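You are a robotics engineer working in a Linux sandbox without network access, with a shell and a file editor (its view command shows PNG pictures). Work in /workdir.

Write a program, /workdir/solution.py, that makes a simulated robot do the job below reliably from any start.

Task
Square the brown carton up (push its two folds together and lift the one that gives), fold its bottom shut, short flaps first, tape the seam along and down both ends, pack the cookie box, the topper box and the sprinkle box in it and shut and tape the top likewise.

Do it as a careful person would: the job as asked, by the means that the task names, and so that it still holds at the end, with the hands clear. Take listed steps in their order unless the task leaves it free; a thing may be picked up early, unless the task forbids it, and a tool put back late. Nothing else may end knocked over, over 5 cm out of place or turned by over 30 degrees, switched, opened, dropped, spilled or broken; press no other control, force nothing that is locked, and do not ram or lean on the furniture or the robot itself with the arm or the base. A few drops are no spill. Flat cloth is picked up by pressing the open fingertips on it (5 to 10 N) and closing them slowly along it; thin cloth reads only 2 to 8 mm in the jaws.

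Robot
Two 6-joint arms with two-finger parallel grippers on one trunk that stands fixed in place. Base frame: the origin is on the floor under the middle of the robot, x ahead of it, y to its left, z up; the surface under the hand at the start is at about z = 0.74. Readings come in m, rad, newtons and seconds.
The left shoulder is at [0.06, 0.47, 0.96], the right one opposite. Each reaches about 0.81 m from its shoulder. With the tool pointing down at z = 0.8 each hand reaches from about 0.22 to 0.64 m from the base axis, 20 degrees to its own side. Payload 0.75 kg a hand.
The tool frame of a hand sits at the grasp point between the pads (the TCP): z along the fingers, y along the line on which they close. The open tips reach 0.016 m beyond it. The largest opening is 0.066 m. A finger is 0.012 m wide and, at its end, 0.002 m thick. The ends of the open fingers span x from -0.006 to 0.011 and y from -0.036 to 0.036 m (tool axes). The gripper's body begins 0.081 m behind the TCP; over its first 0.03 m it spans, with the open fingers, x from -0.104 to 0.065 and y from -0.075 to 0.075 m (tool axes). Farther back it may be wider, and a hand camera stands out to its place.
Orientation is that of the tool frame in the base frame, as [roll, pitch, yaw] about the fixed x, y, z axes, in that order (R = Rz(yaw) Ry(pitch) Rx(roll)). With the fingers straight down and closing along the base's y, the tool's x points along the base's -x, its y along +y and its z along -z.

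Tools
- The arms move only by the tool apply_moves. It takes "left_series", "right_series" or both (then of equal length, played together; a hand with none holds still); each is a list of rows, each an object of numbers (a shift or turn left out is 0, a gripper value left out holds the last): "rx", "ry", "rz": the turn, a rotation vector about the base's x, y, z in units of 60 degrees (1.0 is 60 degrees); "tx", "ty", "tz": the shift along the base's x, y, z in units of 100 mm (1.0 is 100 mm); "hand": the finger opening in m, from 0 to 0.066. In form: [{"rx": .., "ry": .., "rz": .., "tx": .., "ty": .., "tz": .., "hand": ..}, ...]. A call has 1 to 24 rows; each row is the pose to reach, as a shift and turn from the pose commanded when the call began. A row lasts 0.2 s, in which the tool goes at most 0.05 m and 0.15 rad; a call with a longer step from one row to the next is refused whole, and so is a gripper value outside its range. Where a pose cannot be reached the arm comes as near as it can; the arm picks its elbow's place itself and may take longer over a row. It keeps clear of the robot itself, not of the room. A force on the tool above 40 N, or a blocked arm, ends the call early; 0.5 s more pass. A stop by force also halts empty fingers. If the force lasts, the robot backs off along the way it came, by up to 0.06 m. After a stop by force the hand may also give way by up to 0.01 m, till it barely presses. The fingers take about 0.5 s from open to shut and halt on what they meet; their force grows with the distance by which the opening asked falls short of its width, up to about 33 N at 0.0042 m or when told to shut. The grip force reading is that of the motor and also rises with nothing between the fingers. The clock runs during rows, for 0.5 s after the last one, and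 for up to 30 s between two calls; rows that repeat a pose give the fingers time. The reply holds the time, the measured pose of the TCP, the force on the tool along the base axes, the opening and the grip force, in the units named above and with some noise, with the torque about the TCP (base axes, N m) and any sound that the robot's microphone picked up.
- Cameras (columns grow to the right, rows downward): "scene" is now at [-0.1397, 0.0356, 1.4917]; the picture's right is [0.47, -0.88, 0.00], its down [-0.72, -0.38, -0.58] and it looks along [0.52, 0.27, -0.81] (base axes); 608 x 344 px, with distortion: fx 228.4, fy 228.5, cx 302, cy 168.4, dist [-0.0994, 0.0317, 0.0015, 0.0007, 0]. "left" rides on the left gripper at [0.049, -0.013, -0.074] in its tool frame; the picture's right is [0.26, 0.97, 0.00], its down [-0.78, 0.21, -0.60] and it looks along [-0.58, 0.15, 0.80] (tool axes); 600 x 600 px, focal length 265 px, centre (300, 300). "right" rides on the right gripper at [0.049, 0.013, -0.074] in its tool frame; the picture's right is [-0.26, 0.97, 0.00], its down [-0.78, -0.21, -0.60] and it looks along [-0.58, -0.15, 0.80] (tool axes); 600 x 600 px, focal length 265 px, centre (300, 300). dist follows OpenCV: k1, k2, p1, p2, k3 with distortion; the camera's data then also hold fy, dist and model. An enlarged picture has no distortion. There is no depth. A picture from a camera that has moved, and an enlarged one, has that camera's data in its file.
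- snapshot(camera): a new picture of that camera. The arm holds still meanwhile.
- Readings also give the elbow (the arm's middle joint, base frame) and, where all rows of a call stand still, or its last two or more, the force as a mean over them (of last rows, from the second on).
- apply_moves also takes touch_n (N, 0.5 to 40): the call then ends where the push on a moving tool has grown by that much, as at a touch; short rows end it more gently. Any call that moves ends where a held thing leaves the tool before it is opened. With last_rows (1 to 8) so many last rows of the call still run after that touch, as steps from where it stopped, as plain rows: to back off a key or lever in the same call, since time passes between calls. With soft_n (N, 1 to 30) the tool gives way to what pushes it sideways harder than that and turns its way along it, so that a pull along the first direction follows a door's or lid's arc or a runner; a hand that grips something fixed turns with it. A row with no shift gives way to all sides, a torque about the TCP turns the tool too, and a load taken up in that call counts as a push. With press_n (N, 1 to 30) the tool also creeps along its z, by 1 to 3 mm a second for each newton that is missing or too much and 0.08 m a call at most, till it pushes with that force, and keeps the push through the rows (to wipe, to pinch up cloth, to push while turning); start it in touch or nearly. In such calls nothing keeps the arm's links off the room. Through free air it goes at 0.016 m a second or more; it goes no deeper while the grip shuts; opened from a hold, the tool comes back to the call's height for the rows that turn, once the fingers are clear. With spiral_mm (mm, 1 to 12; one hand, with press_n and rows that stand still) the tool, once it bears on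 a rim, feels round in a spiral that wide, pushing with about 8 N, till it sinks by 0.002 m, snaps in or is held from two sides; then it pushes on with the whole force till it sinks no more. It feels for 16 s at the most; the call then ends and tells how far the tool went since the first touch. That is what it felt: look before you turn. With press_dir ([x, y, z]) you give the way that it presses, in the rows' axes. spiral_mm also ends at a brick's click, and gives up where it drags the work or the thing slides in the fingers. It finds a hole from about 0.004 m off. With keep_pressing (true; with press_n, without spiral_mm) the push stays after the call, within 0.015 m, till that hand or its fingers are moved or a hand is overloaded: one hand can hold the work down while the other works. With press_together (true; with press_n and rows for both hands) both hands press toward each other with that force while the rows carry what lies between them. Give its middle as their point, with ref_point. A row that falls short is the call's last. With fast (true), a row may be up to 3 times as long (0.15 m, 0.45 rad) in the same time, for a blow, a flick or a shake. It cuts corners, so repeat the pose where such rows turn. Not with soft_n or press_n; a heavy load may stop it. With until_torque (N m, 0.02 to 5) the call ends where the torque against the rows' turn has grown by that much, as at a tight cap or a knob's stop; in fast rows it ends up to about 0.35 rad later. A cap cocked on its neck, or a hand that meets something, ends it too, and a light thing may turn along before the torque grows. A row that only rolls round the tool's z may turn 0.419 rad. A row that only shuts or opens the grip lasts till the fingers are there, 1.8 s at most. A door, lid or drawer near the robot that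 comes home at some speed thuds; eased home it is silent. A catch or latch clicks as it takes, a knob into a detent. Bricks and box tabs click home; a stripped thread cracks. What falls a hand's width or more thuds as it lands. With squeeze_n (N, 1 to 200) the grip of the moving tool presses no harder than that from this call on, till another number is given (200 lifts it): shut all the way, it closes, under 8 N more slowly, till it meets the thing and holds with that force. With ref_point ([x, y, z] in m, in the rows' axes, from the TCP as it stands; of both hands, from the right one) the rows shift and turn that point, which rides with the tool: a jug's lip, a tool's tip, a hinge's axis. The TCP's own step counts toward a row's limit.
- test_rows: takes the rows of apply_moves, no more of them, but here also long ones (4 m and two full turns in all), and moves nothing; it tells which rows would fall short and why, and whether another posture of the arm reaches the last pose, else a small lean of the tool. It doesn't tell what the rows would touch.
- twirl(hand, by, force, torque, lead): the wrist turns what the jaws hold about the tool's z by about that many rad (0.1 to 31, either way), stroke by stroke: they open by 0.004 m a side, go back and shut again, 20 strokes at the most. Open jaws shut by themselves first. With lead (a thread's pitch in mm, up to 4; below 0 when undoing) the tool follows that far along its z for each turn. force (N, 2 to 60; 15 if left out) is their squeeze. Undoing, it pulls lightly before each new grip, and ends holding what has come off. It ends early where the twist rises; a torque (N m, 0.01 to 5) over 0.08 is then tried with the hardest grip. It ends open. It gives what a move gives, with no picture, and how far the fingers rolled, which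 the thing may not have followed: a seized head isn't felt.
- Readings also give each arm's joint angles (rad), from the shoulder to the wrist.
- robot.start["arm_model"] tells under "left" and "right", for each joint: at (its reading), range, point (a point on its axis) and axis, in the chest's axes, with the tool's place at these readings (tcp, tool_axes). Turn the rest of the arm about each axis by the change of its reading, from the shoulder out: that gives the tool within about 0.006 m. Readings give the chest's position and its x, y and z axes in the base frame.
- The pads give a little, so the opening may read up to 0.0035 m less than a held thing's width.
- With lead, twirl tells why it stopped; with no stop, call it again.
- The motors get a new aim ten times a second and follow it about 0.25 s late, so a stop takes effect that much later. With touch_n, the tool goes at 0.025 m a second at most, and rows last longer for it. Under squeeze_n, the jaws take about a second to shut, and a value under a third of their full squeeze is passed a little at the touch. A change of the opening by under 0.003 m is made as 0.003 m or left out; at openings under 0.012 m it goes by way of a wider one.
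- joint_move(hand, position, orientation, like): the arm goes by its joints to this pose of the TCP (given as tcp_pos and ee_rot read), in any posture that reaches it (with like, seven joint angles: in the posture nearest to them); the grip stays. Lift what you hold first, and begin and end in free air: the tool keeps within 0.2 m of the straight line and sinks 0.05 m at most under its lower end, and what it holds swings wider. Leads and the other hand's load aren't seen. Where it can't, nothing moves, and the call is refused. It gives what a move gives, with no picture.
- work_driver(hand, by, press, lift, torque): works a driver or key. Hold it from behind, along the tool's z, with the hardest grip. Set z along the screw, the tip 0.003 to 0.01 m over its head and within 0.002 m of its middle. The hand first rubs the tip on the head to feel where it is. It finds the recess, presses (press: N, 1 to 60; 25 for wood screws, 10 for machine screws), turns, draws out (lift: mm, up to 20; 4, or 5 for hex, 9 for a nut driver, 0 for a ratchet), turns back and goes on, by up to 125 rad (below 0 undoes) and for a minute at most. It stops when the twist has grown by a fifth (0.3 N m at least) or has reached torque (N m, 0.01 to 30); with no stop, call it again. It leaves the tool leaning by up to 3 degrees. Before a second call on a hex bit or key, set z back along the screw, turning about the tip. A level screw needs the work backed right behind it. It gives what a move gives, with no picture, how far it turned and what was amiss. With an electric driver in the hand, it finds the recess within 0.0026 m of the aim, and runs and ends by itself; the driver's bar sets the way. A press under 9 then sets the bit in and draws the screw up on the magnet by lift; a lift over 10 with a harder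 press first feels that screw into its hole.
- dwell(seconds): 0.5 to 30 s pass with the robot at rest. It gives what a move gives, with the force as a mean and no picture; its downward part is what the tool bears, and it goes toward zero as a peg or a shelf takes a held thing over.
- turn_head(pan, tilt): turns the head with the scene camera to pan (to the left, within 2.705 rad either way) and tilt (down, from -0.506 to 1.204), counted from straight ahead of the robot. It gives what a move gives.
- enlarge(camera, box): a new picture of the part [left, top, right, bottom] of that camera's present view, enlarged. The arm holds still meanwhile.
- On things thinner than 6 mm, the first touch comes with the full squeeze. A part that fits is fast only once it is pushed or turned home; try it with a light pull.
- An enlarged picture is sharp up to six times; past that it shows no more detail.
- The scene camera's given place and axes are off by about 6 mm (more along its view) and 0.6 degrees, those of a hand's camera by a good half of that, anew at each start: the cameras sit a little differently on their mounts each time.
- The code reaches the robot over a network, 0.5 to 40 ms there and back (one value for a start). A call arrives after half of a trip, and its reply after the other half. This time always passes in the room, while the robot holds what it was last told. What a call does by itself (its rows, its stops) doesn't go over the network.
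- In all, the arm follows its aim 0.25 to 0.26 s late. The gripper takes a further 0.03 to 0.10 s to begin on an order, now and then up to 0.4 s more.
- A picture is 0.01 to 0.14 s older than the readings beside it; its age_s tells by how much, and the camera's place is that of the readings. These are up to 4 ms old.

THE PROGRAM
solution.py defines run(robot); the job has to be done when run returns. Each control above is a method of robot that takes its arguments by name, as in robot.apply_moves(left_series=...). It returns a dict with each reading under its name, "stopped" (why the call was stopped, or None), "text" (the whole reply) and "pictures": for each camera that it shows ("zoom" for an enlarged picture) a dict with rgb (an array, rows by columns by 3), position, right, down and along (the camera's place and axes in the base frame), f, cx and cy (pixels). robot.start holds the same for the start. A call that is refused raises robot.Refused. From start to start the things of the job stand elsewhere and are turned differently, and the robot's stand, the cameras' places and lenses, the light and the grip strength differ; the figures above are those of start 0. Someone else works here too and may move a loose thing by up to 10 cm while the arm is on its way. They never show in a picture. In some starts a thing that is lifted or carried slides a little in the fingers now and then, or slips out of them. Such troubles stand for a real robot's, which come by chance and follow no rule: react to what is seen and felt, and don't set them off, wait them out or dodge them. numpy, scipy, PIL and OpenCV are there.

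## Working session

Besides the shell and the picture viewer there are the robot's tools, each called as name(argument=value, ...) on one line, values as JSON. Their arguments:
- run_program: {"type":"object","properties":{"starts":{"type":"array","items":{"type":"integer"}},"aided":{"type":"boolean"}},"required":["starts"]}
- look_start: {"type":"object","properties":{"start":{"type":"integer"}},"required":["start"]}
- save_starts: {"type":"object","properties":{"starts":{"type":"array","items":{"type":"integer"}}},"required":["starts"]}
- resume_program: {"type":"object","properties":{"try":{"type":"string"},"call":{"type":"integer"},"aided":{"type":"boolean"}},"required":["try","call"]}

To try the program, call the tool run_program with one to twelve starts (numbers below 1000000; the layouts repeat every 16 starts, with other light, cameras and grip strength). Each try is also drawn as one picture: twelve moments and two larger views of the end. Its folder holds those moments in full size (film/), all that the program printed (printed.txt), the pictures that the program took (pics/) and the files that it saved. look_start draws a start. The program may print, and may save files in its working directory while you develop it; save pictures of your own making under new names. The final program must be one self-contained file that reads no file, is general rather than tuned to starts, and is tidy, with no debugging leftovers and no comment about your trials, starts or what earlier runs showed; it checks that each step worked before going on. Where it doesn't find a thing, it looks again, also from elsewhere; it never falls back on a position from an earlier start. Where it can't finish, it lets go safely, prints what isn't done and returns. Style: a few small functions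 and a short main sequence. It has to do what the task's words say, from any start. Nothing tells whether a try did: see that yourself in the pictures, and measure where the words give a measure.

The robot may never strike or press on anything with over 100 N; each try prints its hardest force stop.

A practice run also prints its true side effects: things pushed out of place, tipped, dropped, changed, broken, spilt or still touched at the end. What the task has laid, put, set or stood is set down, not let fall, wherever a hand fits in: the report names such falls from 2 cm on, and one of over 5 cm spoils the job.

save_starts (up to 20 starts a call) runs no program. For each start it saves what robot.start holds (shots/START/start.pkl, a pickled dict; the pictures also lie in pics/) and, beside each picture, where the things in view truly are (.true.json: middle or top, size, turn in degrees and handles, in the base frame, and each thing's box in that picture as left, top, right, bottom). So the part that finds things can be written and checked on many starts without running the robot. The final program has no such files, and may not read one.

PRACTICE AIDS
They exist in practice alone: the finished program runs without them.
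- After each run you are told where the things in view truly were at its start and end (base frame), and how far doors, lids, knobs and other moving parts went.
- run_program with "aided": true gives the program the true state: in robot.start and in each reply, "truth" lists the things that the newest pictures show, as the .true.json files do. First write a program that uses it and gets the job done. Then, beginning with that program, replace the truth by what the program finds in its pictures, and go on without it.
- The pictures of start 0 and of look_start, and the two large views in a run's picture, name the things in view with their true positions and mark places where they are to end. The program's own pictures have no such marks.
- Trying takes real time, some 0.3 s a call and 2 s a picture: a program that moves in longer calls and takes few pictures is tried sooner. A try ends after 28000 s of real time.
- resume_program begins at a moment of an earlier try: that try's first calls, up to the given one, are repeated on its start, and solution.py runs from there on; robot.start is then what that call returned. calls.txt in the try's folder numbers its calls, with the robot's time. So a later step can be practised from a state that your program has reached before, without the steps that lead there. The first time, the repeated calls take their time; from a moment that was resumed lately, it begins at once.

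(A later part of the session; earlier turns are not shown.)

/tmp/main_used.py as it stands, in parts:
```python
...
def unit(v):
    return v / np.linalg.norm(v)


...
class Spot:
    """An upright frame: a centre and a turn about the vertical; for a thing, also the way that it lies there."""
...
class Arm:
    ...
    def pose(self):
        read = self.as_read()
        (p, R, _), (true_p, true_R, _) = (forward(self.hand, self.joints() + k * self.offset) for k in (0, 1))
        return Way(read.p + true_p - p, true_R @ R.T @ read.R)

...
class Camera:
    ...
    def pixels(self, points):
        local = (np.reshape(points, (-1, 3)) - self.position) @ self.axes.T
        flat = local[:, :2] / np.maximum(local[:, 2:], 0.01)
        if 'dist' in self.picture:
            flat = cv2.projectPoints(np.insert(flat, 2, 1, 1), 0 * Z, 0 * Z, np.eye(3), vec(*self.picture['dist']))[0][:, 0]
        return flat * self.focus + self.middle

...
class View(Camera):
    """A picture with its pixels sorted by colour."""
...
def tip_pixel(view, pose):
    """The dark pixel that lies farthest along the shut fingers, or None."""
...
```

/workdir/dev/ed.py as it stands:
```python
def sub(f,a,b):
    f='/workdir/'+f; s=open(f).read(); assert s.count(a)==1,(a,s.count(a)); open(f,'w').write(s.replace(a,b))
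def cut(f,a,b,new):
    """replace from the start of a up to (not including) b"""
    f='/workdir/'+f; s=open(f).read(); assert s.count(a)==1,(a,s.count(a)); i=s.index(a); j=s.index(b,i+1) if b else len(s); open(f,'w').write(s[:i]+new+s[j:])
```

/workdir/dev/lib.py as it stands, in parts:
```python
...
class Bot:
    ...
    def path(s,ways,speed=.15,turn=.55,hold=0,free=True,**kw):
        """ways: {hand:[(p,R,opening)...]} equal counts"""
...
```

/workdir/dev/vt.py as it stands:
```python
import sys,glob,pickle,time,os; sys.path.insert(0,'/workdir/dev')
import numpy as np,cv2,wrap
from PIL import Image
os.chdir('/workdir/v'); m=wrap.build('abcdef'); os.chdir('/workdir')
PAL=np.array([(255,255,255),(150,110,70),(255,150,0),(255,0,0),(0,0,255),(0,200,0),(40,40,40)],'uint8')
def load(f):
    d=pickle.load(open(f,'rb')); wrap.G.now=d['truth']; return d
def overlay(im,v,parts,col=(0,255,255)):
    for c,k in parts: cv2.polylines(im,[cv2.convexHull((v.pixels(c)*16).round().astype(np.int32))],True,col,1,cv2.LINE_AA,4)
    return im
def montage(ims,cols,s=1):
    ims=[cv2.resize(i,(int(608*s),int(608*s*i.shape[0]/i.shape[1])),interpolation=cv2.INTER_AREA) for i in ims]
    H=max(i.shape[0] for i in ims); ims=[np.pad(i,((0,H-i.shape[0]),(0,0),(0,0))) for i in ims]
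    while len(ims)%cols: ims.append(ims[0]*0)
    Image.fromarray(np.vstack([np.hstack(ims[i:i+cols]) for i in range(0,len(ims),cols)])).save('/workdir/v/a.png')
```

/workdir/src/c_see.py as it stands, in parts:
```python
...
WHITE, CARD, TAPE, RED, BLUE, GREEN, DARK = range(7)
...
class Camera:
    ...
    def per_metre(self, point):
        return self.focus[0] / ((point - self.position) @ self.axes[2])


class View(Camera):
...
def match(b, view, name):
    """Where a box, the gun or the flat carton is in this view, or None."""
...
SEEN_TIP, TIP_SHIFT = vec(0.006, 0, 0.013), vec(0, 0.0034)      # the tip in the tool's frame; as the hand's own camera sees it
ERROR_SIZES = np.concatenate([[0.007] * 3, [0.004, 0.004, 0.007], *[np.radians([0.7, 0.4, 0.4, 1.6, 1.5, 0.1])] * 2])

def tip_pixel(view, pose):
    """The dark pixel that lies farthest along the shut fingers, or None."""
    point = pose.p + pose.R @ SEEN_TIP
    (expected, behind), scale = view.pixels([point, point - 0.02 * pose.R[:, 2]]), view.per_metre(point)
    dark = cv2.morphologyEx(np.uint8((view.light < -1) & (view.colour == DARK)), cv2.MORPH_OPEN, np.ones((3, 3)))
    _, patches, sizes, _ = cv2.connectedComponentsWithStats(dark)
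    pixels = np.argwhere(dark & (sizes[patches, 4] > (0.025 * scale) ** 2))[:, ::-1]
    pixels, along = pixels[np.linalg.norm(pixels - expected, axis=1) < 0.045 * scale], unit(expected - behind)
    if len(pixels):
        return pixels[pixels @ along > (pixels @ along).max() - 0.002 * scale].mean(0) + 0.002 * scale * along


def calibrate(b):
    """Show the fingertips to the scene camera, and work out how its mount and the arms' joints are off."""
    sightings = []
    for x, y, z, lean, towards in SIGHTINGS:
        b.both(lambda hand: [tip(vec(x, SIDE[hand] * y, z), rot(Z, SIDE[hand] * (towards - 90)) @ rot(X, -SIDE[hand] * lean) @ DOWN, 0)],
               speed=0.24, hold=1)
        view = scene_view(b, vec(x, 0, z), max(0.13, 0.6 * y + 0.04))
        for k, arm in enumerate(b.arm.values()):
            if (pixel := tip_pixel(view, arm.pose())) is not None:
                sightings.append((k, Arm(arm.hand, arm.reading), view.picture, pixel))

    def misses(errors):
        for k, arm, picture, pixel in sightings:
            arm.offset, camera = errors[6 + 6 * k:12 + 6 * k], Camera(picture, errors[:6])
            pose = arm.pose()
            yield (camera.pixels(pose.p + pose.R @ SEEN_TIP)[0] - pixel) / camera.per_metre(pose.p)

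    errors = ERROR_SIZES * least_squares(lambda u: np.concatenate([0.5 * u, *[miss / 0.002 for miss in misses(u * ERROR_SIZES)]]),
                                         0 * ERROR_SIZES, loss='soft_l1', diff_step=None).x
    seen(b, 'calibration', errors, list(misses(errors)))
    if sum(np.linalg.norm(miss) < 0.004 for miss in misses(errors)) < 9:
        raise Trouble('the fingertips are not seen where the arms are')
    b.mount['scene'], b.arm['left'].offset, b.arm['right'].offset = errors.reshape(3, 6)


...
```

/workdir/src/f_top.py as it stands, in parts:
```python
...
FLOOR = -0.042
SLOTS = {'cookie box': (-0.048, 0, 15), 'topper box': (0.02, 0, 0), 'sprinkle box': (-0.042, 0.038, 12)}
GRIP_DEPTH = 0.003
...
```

```bash
cd /workdir; cat dev/dry5.py; grep -h "near edge" runs/071_start*/log.txt | sed 's/.*true\[\([^]]*\)\].*lag\[\([^]]*\)\].*/\1 | \2/' | tr '\n' ';'; echo; grep -h "edge:" runs/0{69,71}_start*/log.txt | sed 's/.* up/up/' | tr '\n' ';'; grep -h "calibr" runs/071_start*/log.txt | cut -c1-190
```

```text
from dry4 import *
def marg(c):
    o={}
    def rec(k,v): o[k]=max(o.get(k,-9),v)
    for st,ask,lat in (((m.OUTSIDE+.02,m.LEG,m.FAR_LEAN),0,0),((m.OUTSIDE+.02,m.ABOVE+.015,-40),0,0),((-m.OUTSIDE,m.LEG+.002,74),4,0),((-m.OUTSIDE-.012,m.LEG+.003,69),4,0),((-m.OUTSIDE-.016,.04,80),4,0),((-m.OUTSIDE-.016,m.ABOVE+.015,80),4,0),((-m.OUTSIDE,.024,80),4,0)):
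        w=m.holding_gun(c.at(st[0],0,st[1]),c.yaw+ask,90-st[2]); q=m.inverse('right',w.p,w.R)[1]; wr=w.p-m.WRIST*w.R[:,2]; t='F' if st[0]>0 else 'N'
        rec(t+'wrist',np.linalg.norm(wr-m.SHOULDER['right'])-.585); rec(t+'lim',(.03-min((q-JR[:,0]).min(),(JR[:,1]-q).min()))/4)
        rec('low',np.interp(wr[0],(.17,.19,.21,.23,.26),(.865,.85,.835,.825,.7))-wr[2])
        for s in(-1,1): p=w.p+w.R@m.vec(0,s*.075,-.097); rec('rail',min(.2-p[0],.83-p[2]))
    s=m.steady(c,.06); rec('lw',np.linalg.norm(s.p-m.WRIST*s.R[:,2]-m.SHOULDER['left'])-.585)
    rec('arms',.065-cut(c,30)[0]); return o
for y in (-.065,-.045,-.025,0):
  res=[]
  for x in np.arange(.46,.53,.01):
    for yaw in range(-54,-37,2):
      os_=[marg(m.Spot(m.vec(x+dx,y+dy,.79),yaw+da)) for dx,dy,da in ((.007,.007,3),(.007,.007,-3),(-.007,-.007,3),(-.007,.007,3),(.007,-.007,-3))]
      w={k:max(o[k] for o in os_) for k in os_[0]}; res.append((max(w.values()),x,yaw,w))
  for r in sorted(res,key=lambda r:r[0])[:3]: print(y,'%.3f'%r[1],r[2],' '.join('%s%.0f'%(k,v*1000) for k,v in r[3].items() if v>-.012))
-123 -5 23 | -1 3 8;-124 1 25 | -1 4 7;-124 1 24 | -1 0 8;-124 2 26 | -1 1 7;-125 -7 30 | -1 3 6;-125 -9 33 | -1 2 8;-124 -10 32 | -2 1 4;-126 -10 37 | 0 1 1;-125 5 36 | -2 1 10;-124 -8 36 | 0 4 6;-126 6 30 | -1 3 4;-126 13 30 | 0 2 5;-125 4 31 | 0 2 3;-125 6 29 | -1 3 10;-125 -2 36 | -1 4 5;-125 -2 36 | -1 1 3;-125 4 35 | -1 2 10;-126 -3 40 | 0 2 3;-126 0 35 | -1 3 8;-126 0 42 | -1 0 0;-125 -8 29 | -1 0 3;-125 -5 30 | -1 0 3;-125 -4 30 | -1 -1 4;-124 -3 31 | -1 1 2;-126 1 31 | -1 3 7;-126 -2 30 | -1 5 9;-125 4 38 | -2 3 6;-127 -1 42 | -1 1 2;-125 -6 41 | -1 1 1;-126 -7 41 | 0 1 2;-125 -8 41 | -1 0 1;-126 -1 38 | -1 1 -1;
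up 8.4 10.2 out -0.1 -3.5;up 6.5 12.8 out 1.1 -5.0;up 5.8 8.1 out -2.4 -3.5;up 1.1 5.9 out -1.4 -2.7;up 8.0 7.2 out -2.1 -2.5;up 4.9 13.1 out -4.2 -5.8;up 7.0 8.8 out -1.4 -5.4;up 7.4 7.0 out -2.8 -1.5;up 6.4 8.9 out -3.0 -3.5;up 7.2 8.0 out -1.6 -3.5;up 6.8 8.5 out -2.8 -4.3;up 4.8 10.9 out -1.3 -3.8;up 6.4 7.2 out -2.3 -3.4;up 2.0 3.5 out 1.0 -2.1;up 5.1 12.8 out -3.9 -6.3;up 5.5 8.0 out -1.2 -4.7;up 4.1 6.3 out -2.8 -2.6;up 8.2 6.8 out -2.8 -2.6;up 7.0 7.5 out -1.4 -3.9;up 10.0 11.5 out -2.3 -4.7;up 6.3 9.0 out -2.5 -5.6;up 6.1 7.1 out -2.3 -4.3;up 8.9 9.3 out -2.7 -3.4;up 8.6 7.9 out 0.2 -4.6; see[15] calibr cam[-0.5 -0.4 0.1][-2 2 -7] L[0.9 0.2 -0.6 -1. -0.6] R[0.2 -0.2 -0.3 0.2 1.6] miss[27 1 2 1 1 1 3 1 1 0 0 1]
 see[15] calibr cam[0.1 0.3 -0. ][3 2 3] L[-0.7 0.1 -0.6 2.4 2. ] R[1.2 0.1 -0.1 -2.1 1. ] miss[1 1 1 1 0 0 0 0 1 1 0 1]
 see[15] calibr cam[-0.4 0.4 -0.9][0 -2 -1] L[1.3 0.4 -0.4 -1.3 -1.3] R[0.1 0.3 0.1 0.1 1.4] miss[21 2 1 2 1 1 3 2 1 1 0 2]
 see[15] calibr cam[-0.2 1. -0.3][3 4 2] L[-0.1 0.2 -0.4 -0.2 1.9] R[1.2 -0.5 -0.7 -1.5 2. ] miss[5 1 2 2 1 1 2 3 1 7 1 6]
 see[15] calibr cam[-0.2 0.4 0.6][2 2 -10] L[0.2 0.3 -0.6 0.1 1.2] R[1.4 0.3 -0.3 -1.6 -0.3] miss[1 1 2 2 0 0 1 0 0 1 1 1]
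 see[15] calibr cam[-0.3 -0.5 -0.1][-2 7 -16] L[0.4 -0.1 -0. -1.5 2.4] R[-0.2 -0.1 -0.6 3.5 0.2] miss[1 1 1 2 1 0 0 0 0 1 1 1]
 see[15] calibr cam[-1. 0.4 -0.4][1 -1 -11] L[0.8 0.1 -0.3 -1.5 1.3] R[0.3 0.1 -0.4 1.5 0.1] miss[1 0 2 1 0 0 1 0 1 1 1 1]
 see[15] calibr cam[-1. 0.3 -0.5][-11 15 -3] L[-0.4 -0.4 -0.8 0.9 2.7] R[0.8 -0.5 -0.3 -0.7 0.6] miss[19 8 1 1 1 1 2 2 1 1 1 1]
 see[15] calibr cam[-0.2 0.5 0.1][10 -1 -7] L[-0.3 0.2 -0.4 0.6 2.7] R[2. -0.2 -0.2 -1.7 -0.6] miss[2 2 1 2 1 2 1 2 0 7 1 1]
 see[15] calibr cam[-0.8 -0.1 -0.4][3 1 0] L[-0.4 -0. -0.1 2.8 0.4] R[-1.3 -0.1 -0.1 3.8 2.2] miss[2 0 0 1 1 0 1 0 0 0 0 0]
 see[15] calibr cam[-0.6 0.7 -0. ][5 -6 -6] L[-0.8 -0.2 -0.5 2.2 -0.6] R[0.9 -0. 0.2 -0.4 -2.8] miss[7 1 1 1 2 1 3 1 1 1 1 1]
 see[15] calibr cam[0.1 0.4 0.3][7 1 -1] L[-0.4 -0.2 -0.2 1.1 0. ] R[-0.5 -0.1 -0.4 3.3 -0.5] miss[1 1 1 1 0 0 1 1 0 1 1 1]
```

```bash
cd /workdir; cat > /tmp/p.py <<'EOF'
import sys; sys.path.insert(0,'/workdir/dev')
from vt import *
ims=[]
for r in ('13','29','50','39'):
  for k in ('005','007'):
    d=load(glob.glob(f'runs/071_start{r}/see/{k}_survey_z.pkl')[0]); v=m.View(d['pic'],np.zeros(6)); im=d['pic']['rgb'].copy()
    for h in m.SIDE:
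        a=m.Arm(h,d['read']); p=a.pose(); px=m.tip_pixel(v,p); e=v.pixels(p.p+p.R@m.SEEN_TIP)[0]
        cv2.circle(im,tuple(e.round().astype(int)),3,(0,255,0),1)
        if px is not None: cv2.circle(im,tuple(px.round().astype(int)),3,(255,0,0),1)
    cv2.putText(im,r,(2,14),0,.5,(0,0,255)); ims.append(im)
montage(ims,2,.9)
EOF
python /tmp/p.py
```

```text
(no output)
```

View /workdir/v/a.png

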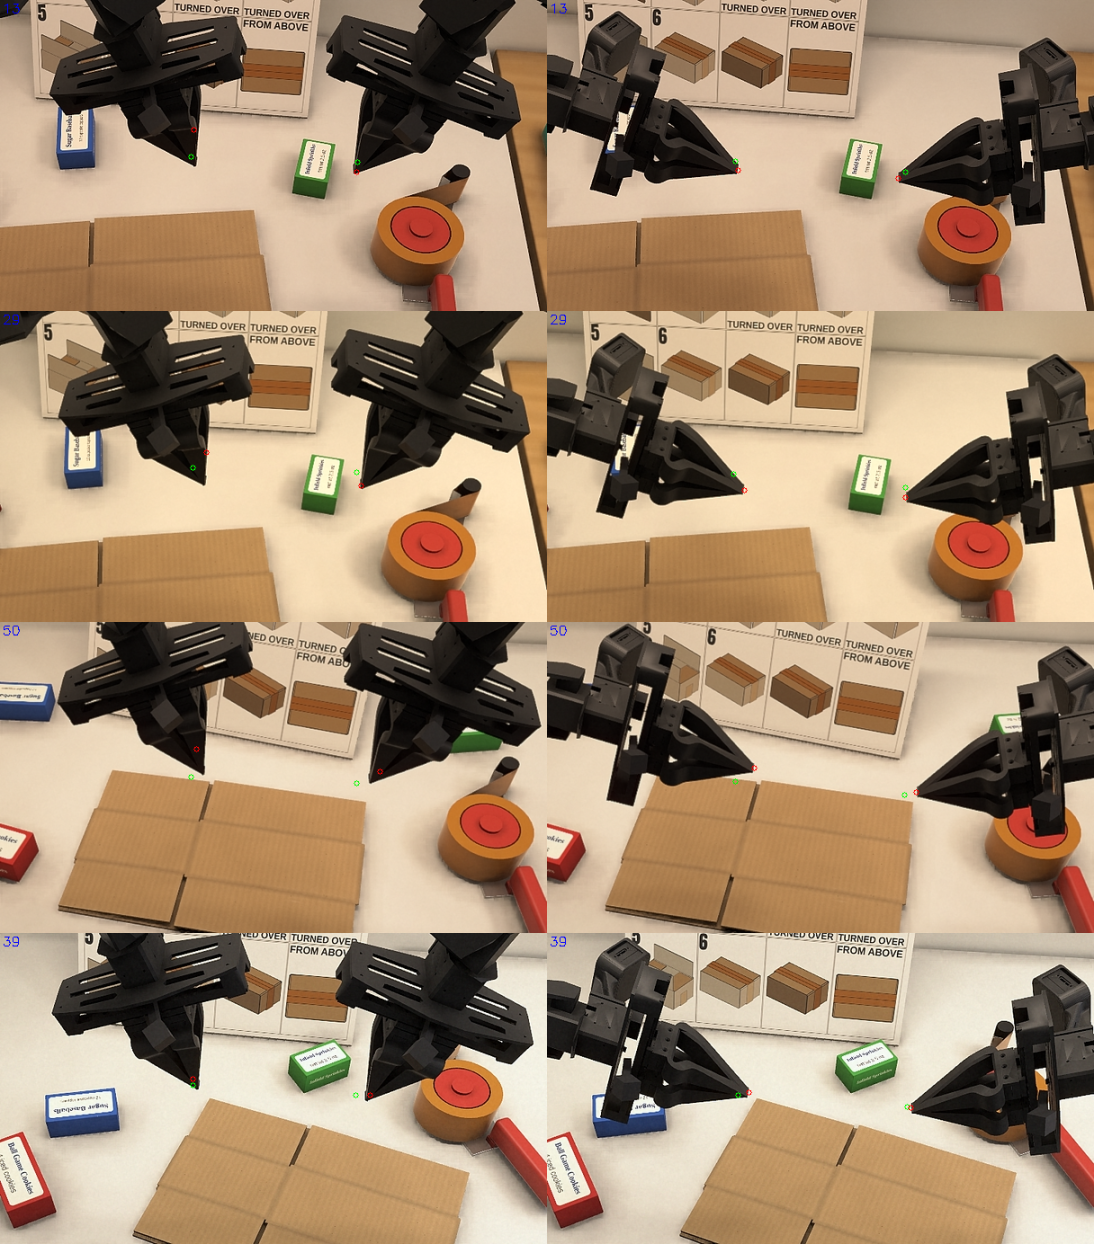

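```bash
cd /workdir; cat > /tmp/p.py <<'EOF'
import sys; sys.path.insert(0,'/workdir/dev')
from vt import *
import types,inspect
from multiprocessing import Pool
src=open('/workdir/src/c_see.py').read()
tp=src[src.index('def tip_pixel'):src.index('def calibrate(b)')]
old="(view.light < -1) & (view.colour == DARK)"
V={'old':old,'b1.1':"view.light + np.maximum(0, view.tint.max(-1)) < -1.1",'b1.3':"view.light + np.maximum(0, view.tint.max(-1)) < -1.3"}
def job(r):
    fs=[glob.glob(f'{r}/see/{k:03d}_survey_z.pkl') for k in range(5,16,2)]
    if not all(fs): return None
    ds=[load(f[0]) for f in fs]; o=r[5:]; out={}
    for name,e in V.items():
        exec(tp.replace(old,e),m.__dict__)
        it=iter(ds); b=types.SimpleNamespace(arm={},mount={}); res={}
        def both(*a,**k):
            b.d=next(it); b.arm={h:m.Arm(h,b.d['read']) for h in m.SIDE}
        b.both=both; m.scene_view=lambda b,*a:m.View(b.d['pic'],np.zeros(6))
        m.seen=lambda b,n,v,q:res.update(v=v,q=[np.linalg.norm(x) for x in q])
        try: m.calibrate(b)
        except m.Trouble: pass
        d=load(glob.glob(f'{r}/see/017_survey_z.pkl')[0]); 
        # pixel error of true things
        cam=m.View(d['pic'],res['v'][:6]); b.at={}; b.right_end=-.5; m.seen=lambda *a:None; errs=[]
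        for n in('sprinkle box','cookie box'):
            s=m.match(b,cam,n); t=d['truth'].get(n)
            if s and t: errs.append(np.linalg.norm((s.c-t['centre'])[:2]))
        out[name]=(np.sum(np.array(res['q'])>.004)+12-len(res['q']),np.mean(errs))
    return o,out
rs=sorted(glob.glob('runs/069_*')+glob.glob('runs/071_*'))
R=[x for x in Pool(8).map(job,rs) if x]
for o,out in R: print(o,' '.join('%s:%d,%.1f'%(k,v[0],v[1]*1000) for k,v in out.items()))
for k in V: print(k,np.mean([out[k] for o,out in R],0)*(1,1000))
EOF
time python /tmp/p.py; nproc
```

```text
069_start22 old:2,12.3 b1.1:7,43.8 b1.3:5,19.8
069_start24 old:0,2.3 b1.1:1,6.1 b1.3:0,2.6
069_start29 old:2,183.7 b1.1:2,200.3 b1.3:0,192.8
069_start34 old:0,3.4 b1.1:2,12.3 b1.3:0,3.7
069_start39 old:3,7.6 b1.1:0,2.2 b1.3:0,3.8
069_start42 old:0,5.2 b1.1:0,3.8 b1.3:0,2.1
069_start44 old:0,6.1 b1.1:0,5.9 b1.3:0,3.0
069_start46 old:1,9.0 b1.1:1,11.8 b1.3:1,11.0
069_start47 old:0,372.2 b1.1:4,378.9 b1.3:0,374.1
069_start49 old:0,3.5 b1.1:0,2.4 b1.3:0,3.6
069_start55 old:0,341.8 b1.1:0,340.4 b1.3:0,341.6
069_start59 old:0,4.6 b1.1:1,7.8 b1.3:0,3.5
071_start13 old:1,189.1 b1.1:2,187.8 b1.3:1,189.0
071_start24 old:0,2.4 b1.1:1,6.2 b1.3:0,3.3
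071_start29 old:1,186.4 b1.1:2,190.0 b1.3:0,187.5
071_start39 old:3,7.6 b1.1:0,2.8 b1.3:0,341.8
071_start42 old:0,5.2 b1.1:0,5.9 b1.3:0,2.2
071_start44 old:0,6.2 b1.1:0,6.3 b1.3:0,3.2
071_start47 old:0,371.6 b1.1:3,379.0 b1.3:0,373.2
071_start50 old:2,8.2 b1.1:1,5.8 b1.3:1,5.2
071_start51 old:1,8.9 b1.1:0,4.4 b1.3:0,0.7
071_start52 old:0,1.7 b1.1:0,1.9 b1.3:0,5.8
071_start53 old:1,9.0 b1.1:2,378.6 b1.3:0,10.9
071_start54 old:0,12.4 b1.1:4,75.1 b1.3:4,24.0
old [ 0.708 73.355]
b1.1 [ 1.375 94.152]
b1.3 [ 0.5   87.856]
2
real	1m17.022s
user	2m28.819s
sys	0m3.045s
```

```bash
cd /workdir; python - <<'EOF'
s=open('/tmp/p.py').read()
import re
s=s.replace(s[s.index("V={"):s.index("def job")],'''B="view.light + np.maximum(0, view.tint.max(-1))"
V={'old':old,'b1.5':B+" < -1.5",'b1.7':B+" < -1.7",'b1.9':B+" < -1.9",'u':f"({old}) | ({B} < -1.7)"}
''')
s=s.replace("for n in('sprinkle box','cookie box')","for n in('sprinkle box','topper box')").replace("Pool(8)","Pool(2)").replace("np.mean(errs))","min(.03,np.mean(errs)))").replace("sorted(glob.glob('runs/069_*')+glob.glob('runs/071_*'))","list({r[-2:]:r for r in sorted(glob.glob('runs/06[4-9]_*')+glob.glob('runs/071_*'))}.values())")
s=s.replace("for o,out in R: print","for o,out in R:\n  if any(v[0] for v in out.values()): print")
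open('/tmp/p.py','w').write(s)
EOF
time python /tmp/p.py
```

```text
068_start43 old:0,3.3 b1.5:1,6.0 b1.7:1,3.5 b1.9:4,5.3 u:0,3.1
069_start22 old:2,12.9 b1.5:5,15.7 b1.7:3,8.8 b1.9:7,25.6 u:1,12.1
071_start24 old:0,1.4 b1.5:0,1.5 b1.7:2,8.9 b1.9:4,2.9 u:0,2.0
071_start29 old:1,30.0 b1.5:0,30.0 b1.7:3,30.0 b1.9:6,30.0 u:0,30.0
066_start32 old:0,3.3 b1.5:0,6.8 b1.7:2,6.1 b1.9:8,14.7 u:0,2.8
071_start39 old:3,8.1 b1.5:0,3.3 b1.7:3,7.4 b1.9:7,17.4 u:0,3.5
066_start41 old:0,2.3 b1.5:0,5.4 b1.7:2,13.8 b1.9:7,9.5 u:0,2.2
071_start44 old:0,7.2 b1.5:1,6.3 b1.7:3,12.8 b1.9:7,12.6 u:0,7.5
068_start40 old:0,3.2 b1.5:0,2.3 b1.7:4,14.3 b1.9:7,9.6 u:0,3.3
068_start45 old:1,30.0 b1.5:0,30.0 b1.7:3,30.0 b1.9:6,30.0 u:0,30.0
069_start34 old:0,4.9 b1.5:0,4.9 b1.7:3,15.1 b1.9:5,8.7 u:2,15.2
071_start42 old:0,5.1 b1.5:0,4.2 b1.7:2,4.4 b1.9:5,9.0 u:0,4.2
069_start46 old:1,11.6 b1.5:3,6.3 b1.7:5,19.9 b1.9:7,30.0 u:1,16.0
071_start47 old:0,5.5 b1.5:2,6.1 b1.7:2,4.2 b1.9:6,22.3 u:0,5.9
069_start49 old:0,4.7 b1.5:0,4.3 b1.7:3,5.2 b1.9:5,8.8 u:0,4.3
069_start55 old:0,4.0 b1.5:0,4.4 b1.7:2,6.9 b1.9:6,7.0 u:0,1.9
069_start59 old:0,4.2 b1.5:0,6.5 b1.7:0,5.3 b1.9:3,6.5 u:0,4.0
071_start13 old:1,30.0 b1.5:0,30.0 b1.7:1,30.0 b1.9:5,30.0 u:0,30.0
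071_start50 old:2,12.8 b1.5:1,4.7 b1.7:1,7.7 b1.9:5,11.4 u:1,6.5
071_start51 old:1,8.1 b1.5:3,3.6 b1.7:6,13.0 b1.9:7,29.8 u:0,5.4
071_start52 old:0,2.7 b1.5:0,3.3 b1.7:3,12.1 b1.9:6,8.1 u:0,3.8
071_start53 old:1,11.0 b1.5:0,12.2 b1.7:5,6.3 b1.9:6,15.4 u:0,7.4
071_start54 old:0,11.4 b1.5:3,23.0 b1.7:2,5.3 b1.9:3,12.7 u:3,23.8
old [0.565 9.458]
b1.5 [0.826 9.6  ]
b1.7 [ 2.652 11.784]
b1.9 [ 5.739 15.527]
u [0.348 9.783]
real	1m58.458s
user	3m42.256s
sys	0m4.019s
```

```bash
cd /workdir; cat > /tmp/q.py <<'EOF'
import sys; sys.path.insert(0,'/workdir/dev')
from vt import *
ims=[]
for r in ('069_start22','069_start34','071_start54','069_start46','071_start50'):
  for k in range(5,16,2):
    d=load(glob.glob(f'runs/{r}/see/{k:03d}_survey_z.pkl')[0]); v=m.View(d['pic'],np.zeros(6)); im=d['pic']['rgb'].copy()
    B=v.light + np.maximum(0, v.tint.max(-1)); old=(v.light < -1) & (v.colour == m.DARK)
    im[old]=(0,0,160); im[(B<-1.7)&~old]=(255,0,255); im[(B<-1.3)&~(B<-1.7)&~old]=(0,255,255)
    if k in (5,9,11): 
        cv2.putText(im,r[-2:]+' %d'%k,(2,14),0,.5,(255,255,255)); ims.append(im)
montage(ims,3,.75)
EOF
python /tmp/q.py
```

```text
(no output)
```

View /workdir/v/a.png

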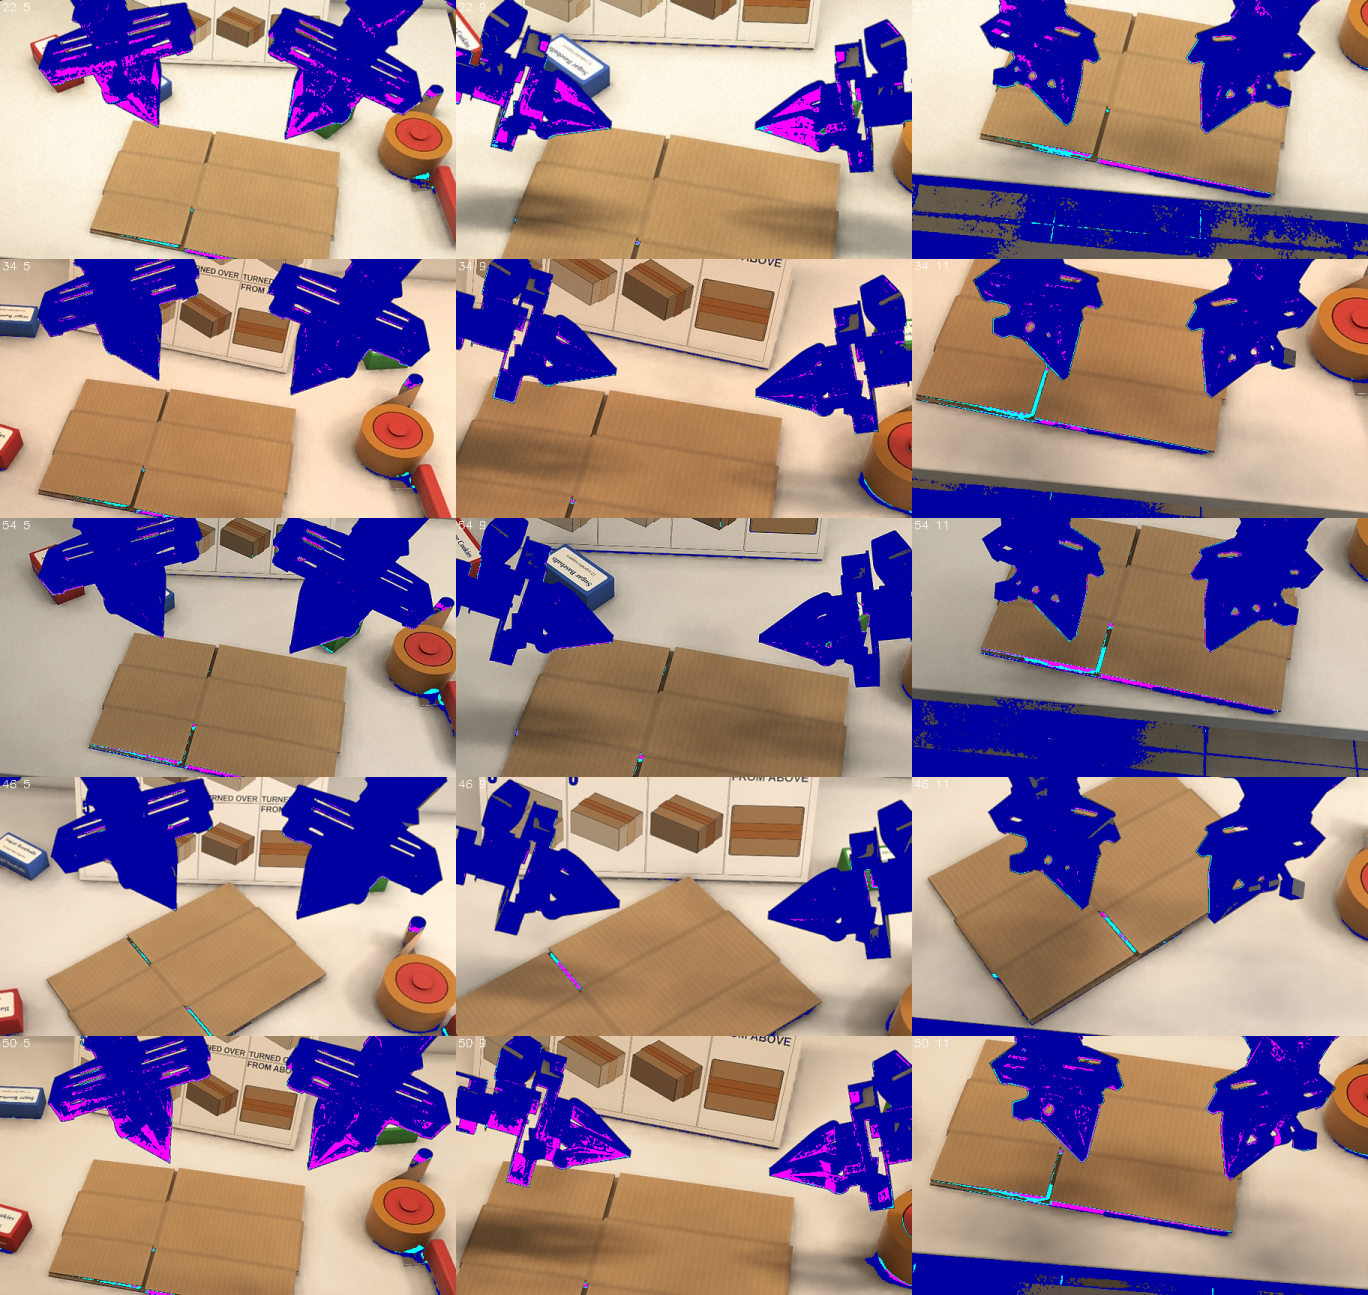

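```bash
cd /workdir/dev; cat > /tmp/e.py <<'EOF'
from ed import *
cut('src/c_see.py','def tip_pixel','def calibrate(b)','''def tip_pixel(view, pose):
    """The dark pixel that lies farthest along the shut fingers, or None."""
    point = pose.p + pose.R @ SEEN_TIP
    (expected, behind), scale = view.pixels([point, point - 0.035 * pose.R[:, 2]]), view.per_metre(point)
    dark = (view.light < -1) & (view.colour == DARK) | (view.light + np.maximum(0, view.tint.max(-1)) < -1.7)
    count, patches = cv2.connectedComponents(cv2.morphologyEx(np.uint8(dark), cv2.MORPH_OPEN, np.ones((3, 3))))
    pixels, numbers = np.argwhere(patches)[:, ::-1], patches[patches > 0]
    fingers = np.bincount(numbers[np.linalg.norm(pixels - behind, axis=1) < 0.025 * scale], minlength=count).argmax()
    pixels = pixels[(numbers == fingers) & (np.linalg.norm(pixels - expected, axis=1) < 0.045 * scale)]
    along = unit(expected - behind)
    if len(pixels):
        return pixels[pixels @ along > (pixels @ along).max() - 0.002 * scale].mean(0) + 0.002 * scale * along


''')
sub('src/c_see.py','''    errors = ERROR_SIZES * least_squares(lambda u: np.concatenate([0.5 * u, *[miss / 0.002 for miss in misses(u * ERROR_SIZES)]]),
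                                         0 * ERROR_SIZES, loss='soft_l1', diff_step=None).x
''','''    def solve():
        return ERROR_SIZES * least_squares(lambda u: np.concatenate([0.5 * u, *[miss / 0.002 for miss in misses(u * ERROR_SIZES)]]),
                                           0 * ERROR_SIZES, loss='soft_l1').x

    sightings = [sighting for sighting, miss in zip(sightings, misses(solve())) if np.linalg.norm(miss) < 0.005]
    errors = solve()
''')
EOF
PYTHONPATH=. python /tmp/e.py; cd ..; python - <<'EOF'
s=open('/tmp/p.py').read()
s=s.replace(s[s.index("V={"):s.index("def job")],"V={'new':''}\n").replace("exec(tp.replace(old,e),m.__dict__)","pass").replace("b.at={};","t=d['truth']['red tape gun']; b.at={'gun':m.Spot(t['centre'],t['yaw'])};").replace("if any(v[0] for v in out.values()): print","if 1: print")
s=s.replace("        out[name]=","""        for k,h in ((19,'left'),(20,'right')):
            d=load(glob.glob(f'{r}/see/{k:03d}_survey_*.pkl')[0]); v=m.View(d['pic'],np.zeros(6)); p=m.Arm(h,d['read']).pose(); px=m.tip_pixel(v,p)
            o+=' %s'%(None if px is None else np.round((v.pixels(p.p+p.R@m.SEEN_TIP)[0]-px)/v.per_metre(p.p)*1000).astype(int))
        o+=' '+' '.join(l.split('tip@')[1].split(' ',1)[1].strip() for l in open(r+'/log.txt') if 'tip@' in l)
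        out[name]=""")
open('/tmp/p.py','w').write(s)
EOF
time python /tmp/p.py
```

```text
multiprocessing.pool.RemoteTraceback: 
"""
Traceback (most recent call last):
  File "/tmp/p.py", line 25, in job
    cam=m.View(d['pic'],res['v'][:6]); t=d['truth']['red tape gun']; b.at={'gun':m.Spot(t['centre'],t['yaw'])}; b.right_end=-.5; m.seen=lambda *a:None; errs=[]
                                         ~~~~~~~~~~^^^^^^^^^^^^^^^^
KeyError: 'red tape gun'
"""

The above exception was the direct cause of the following exception:

Traceback (most recent call last):
  File "/tmp/p.py", line 36, in <module>
    R=[x for x in Pool(2).map(job,rs) if x]
                  ~~~~~~~~~~~^^^^^^^^
KeyError: 'red tape gun'

real	0m26.817s
user	0m50.201s
sys	0m0.690s
```

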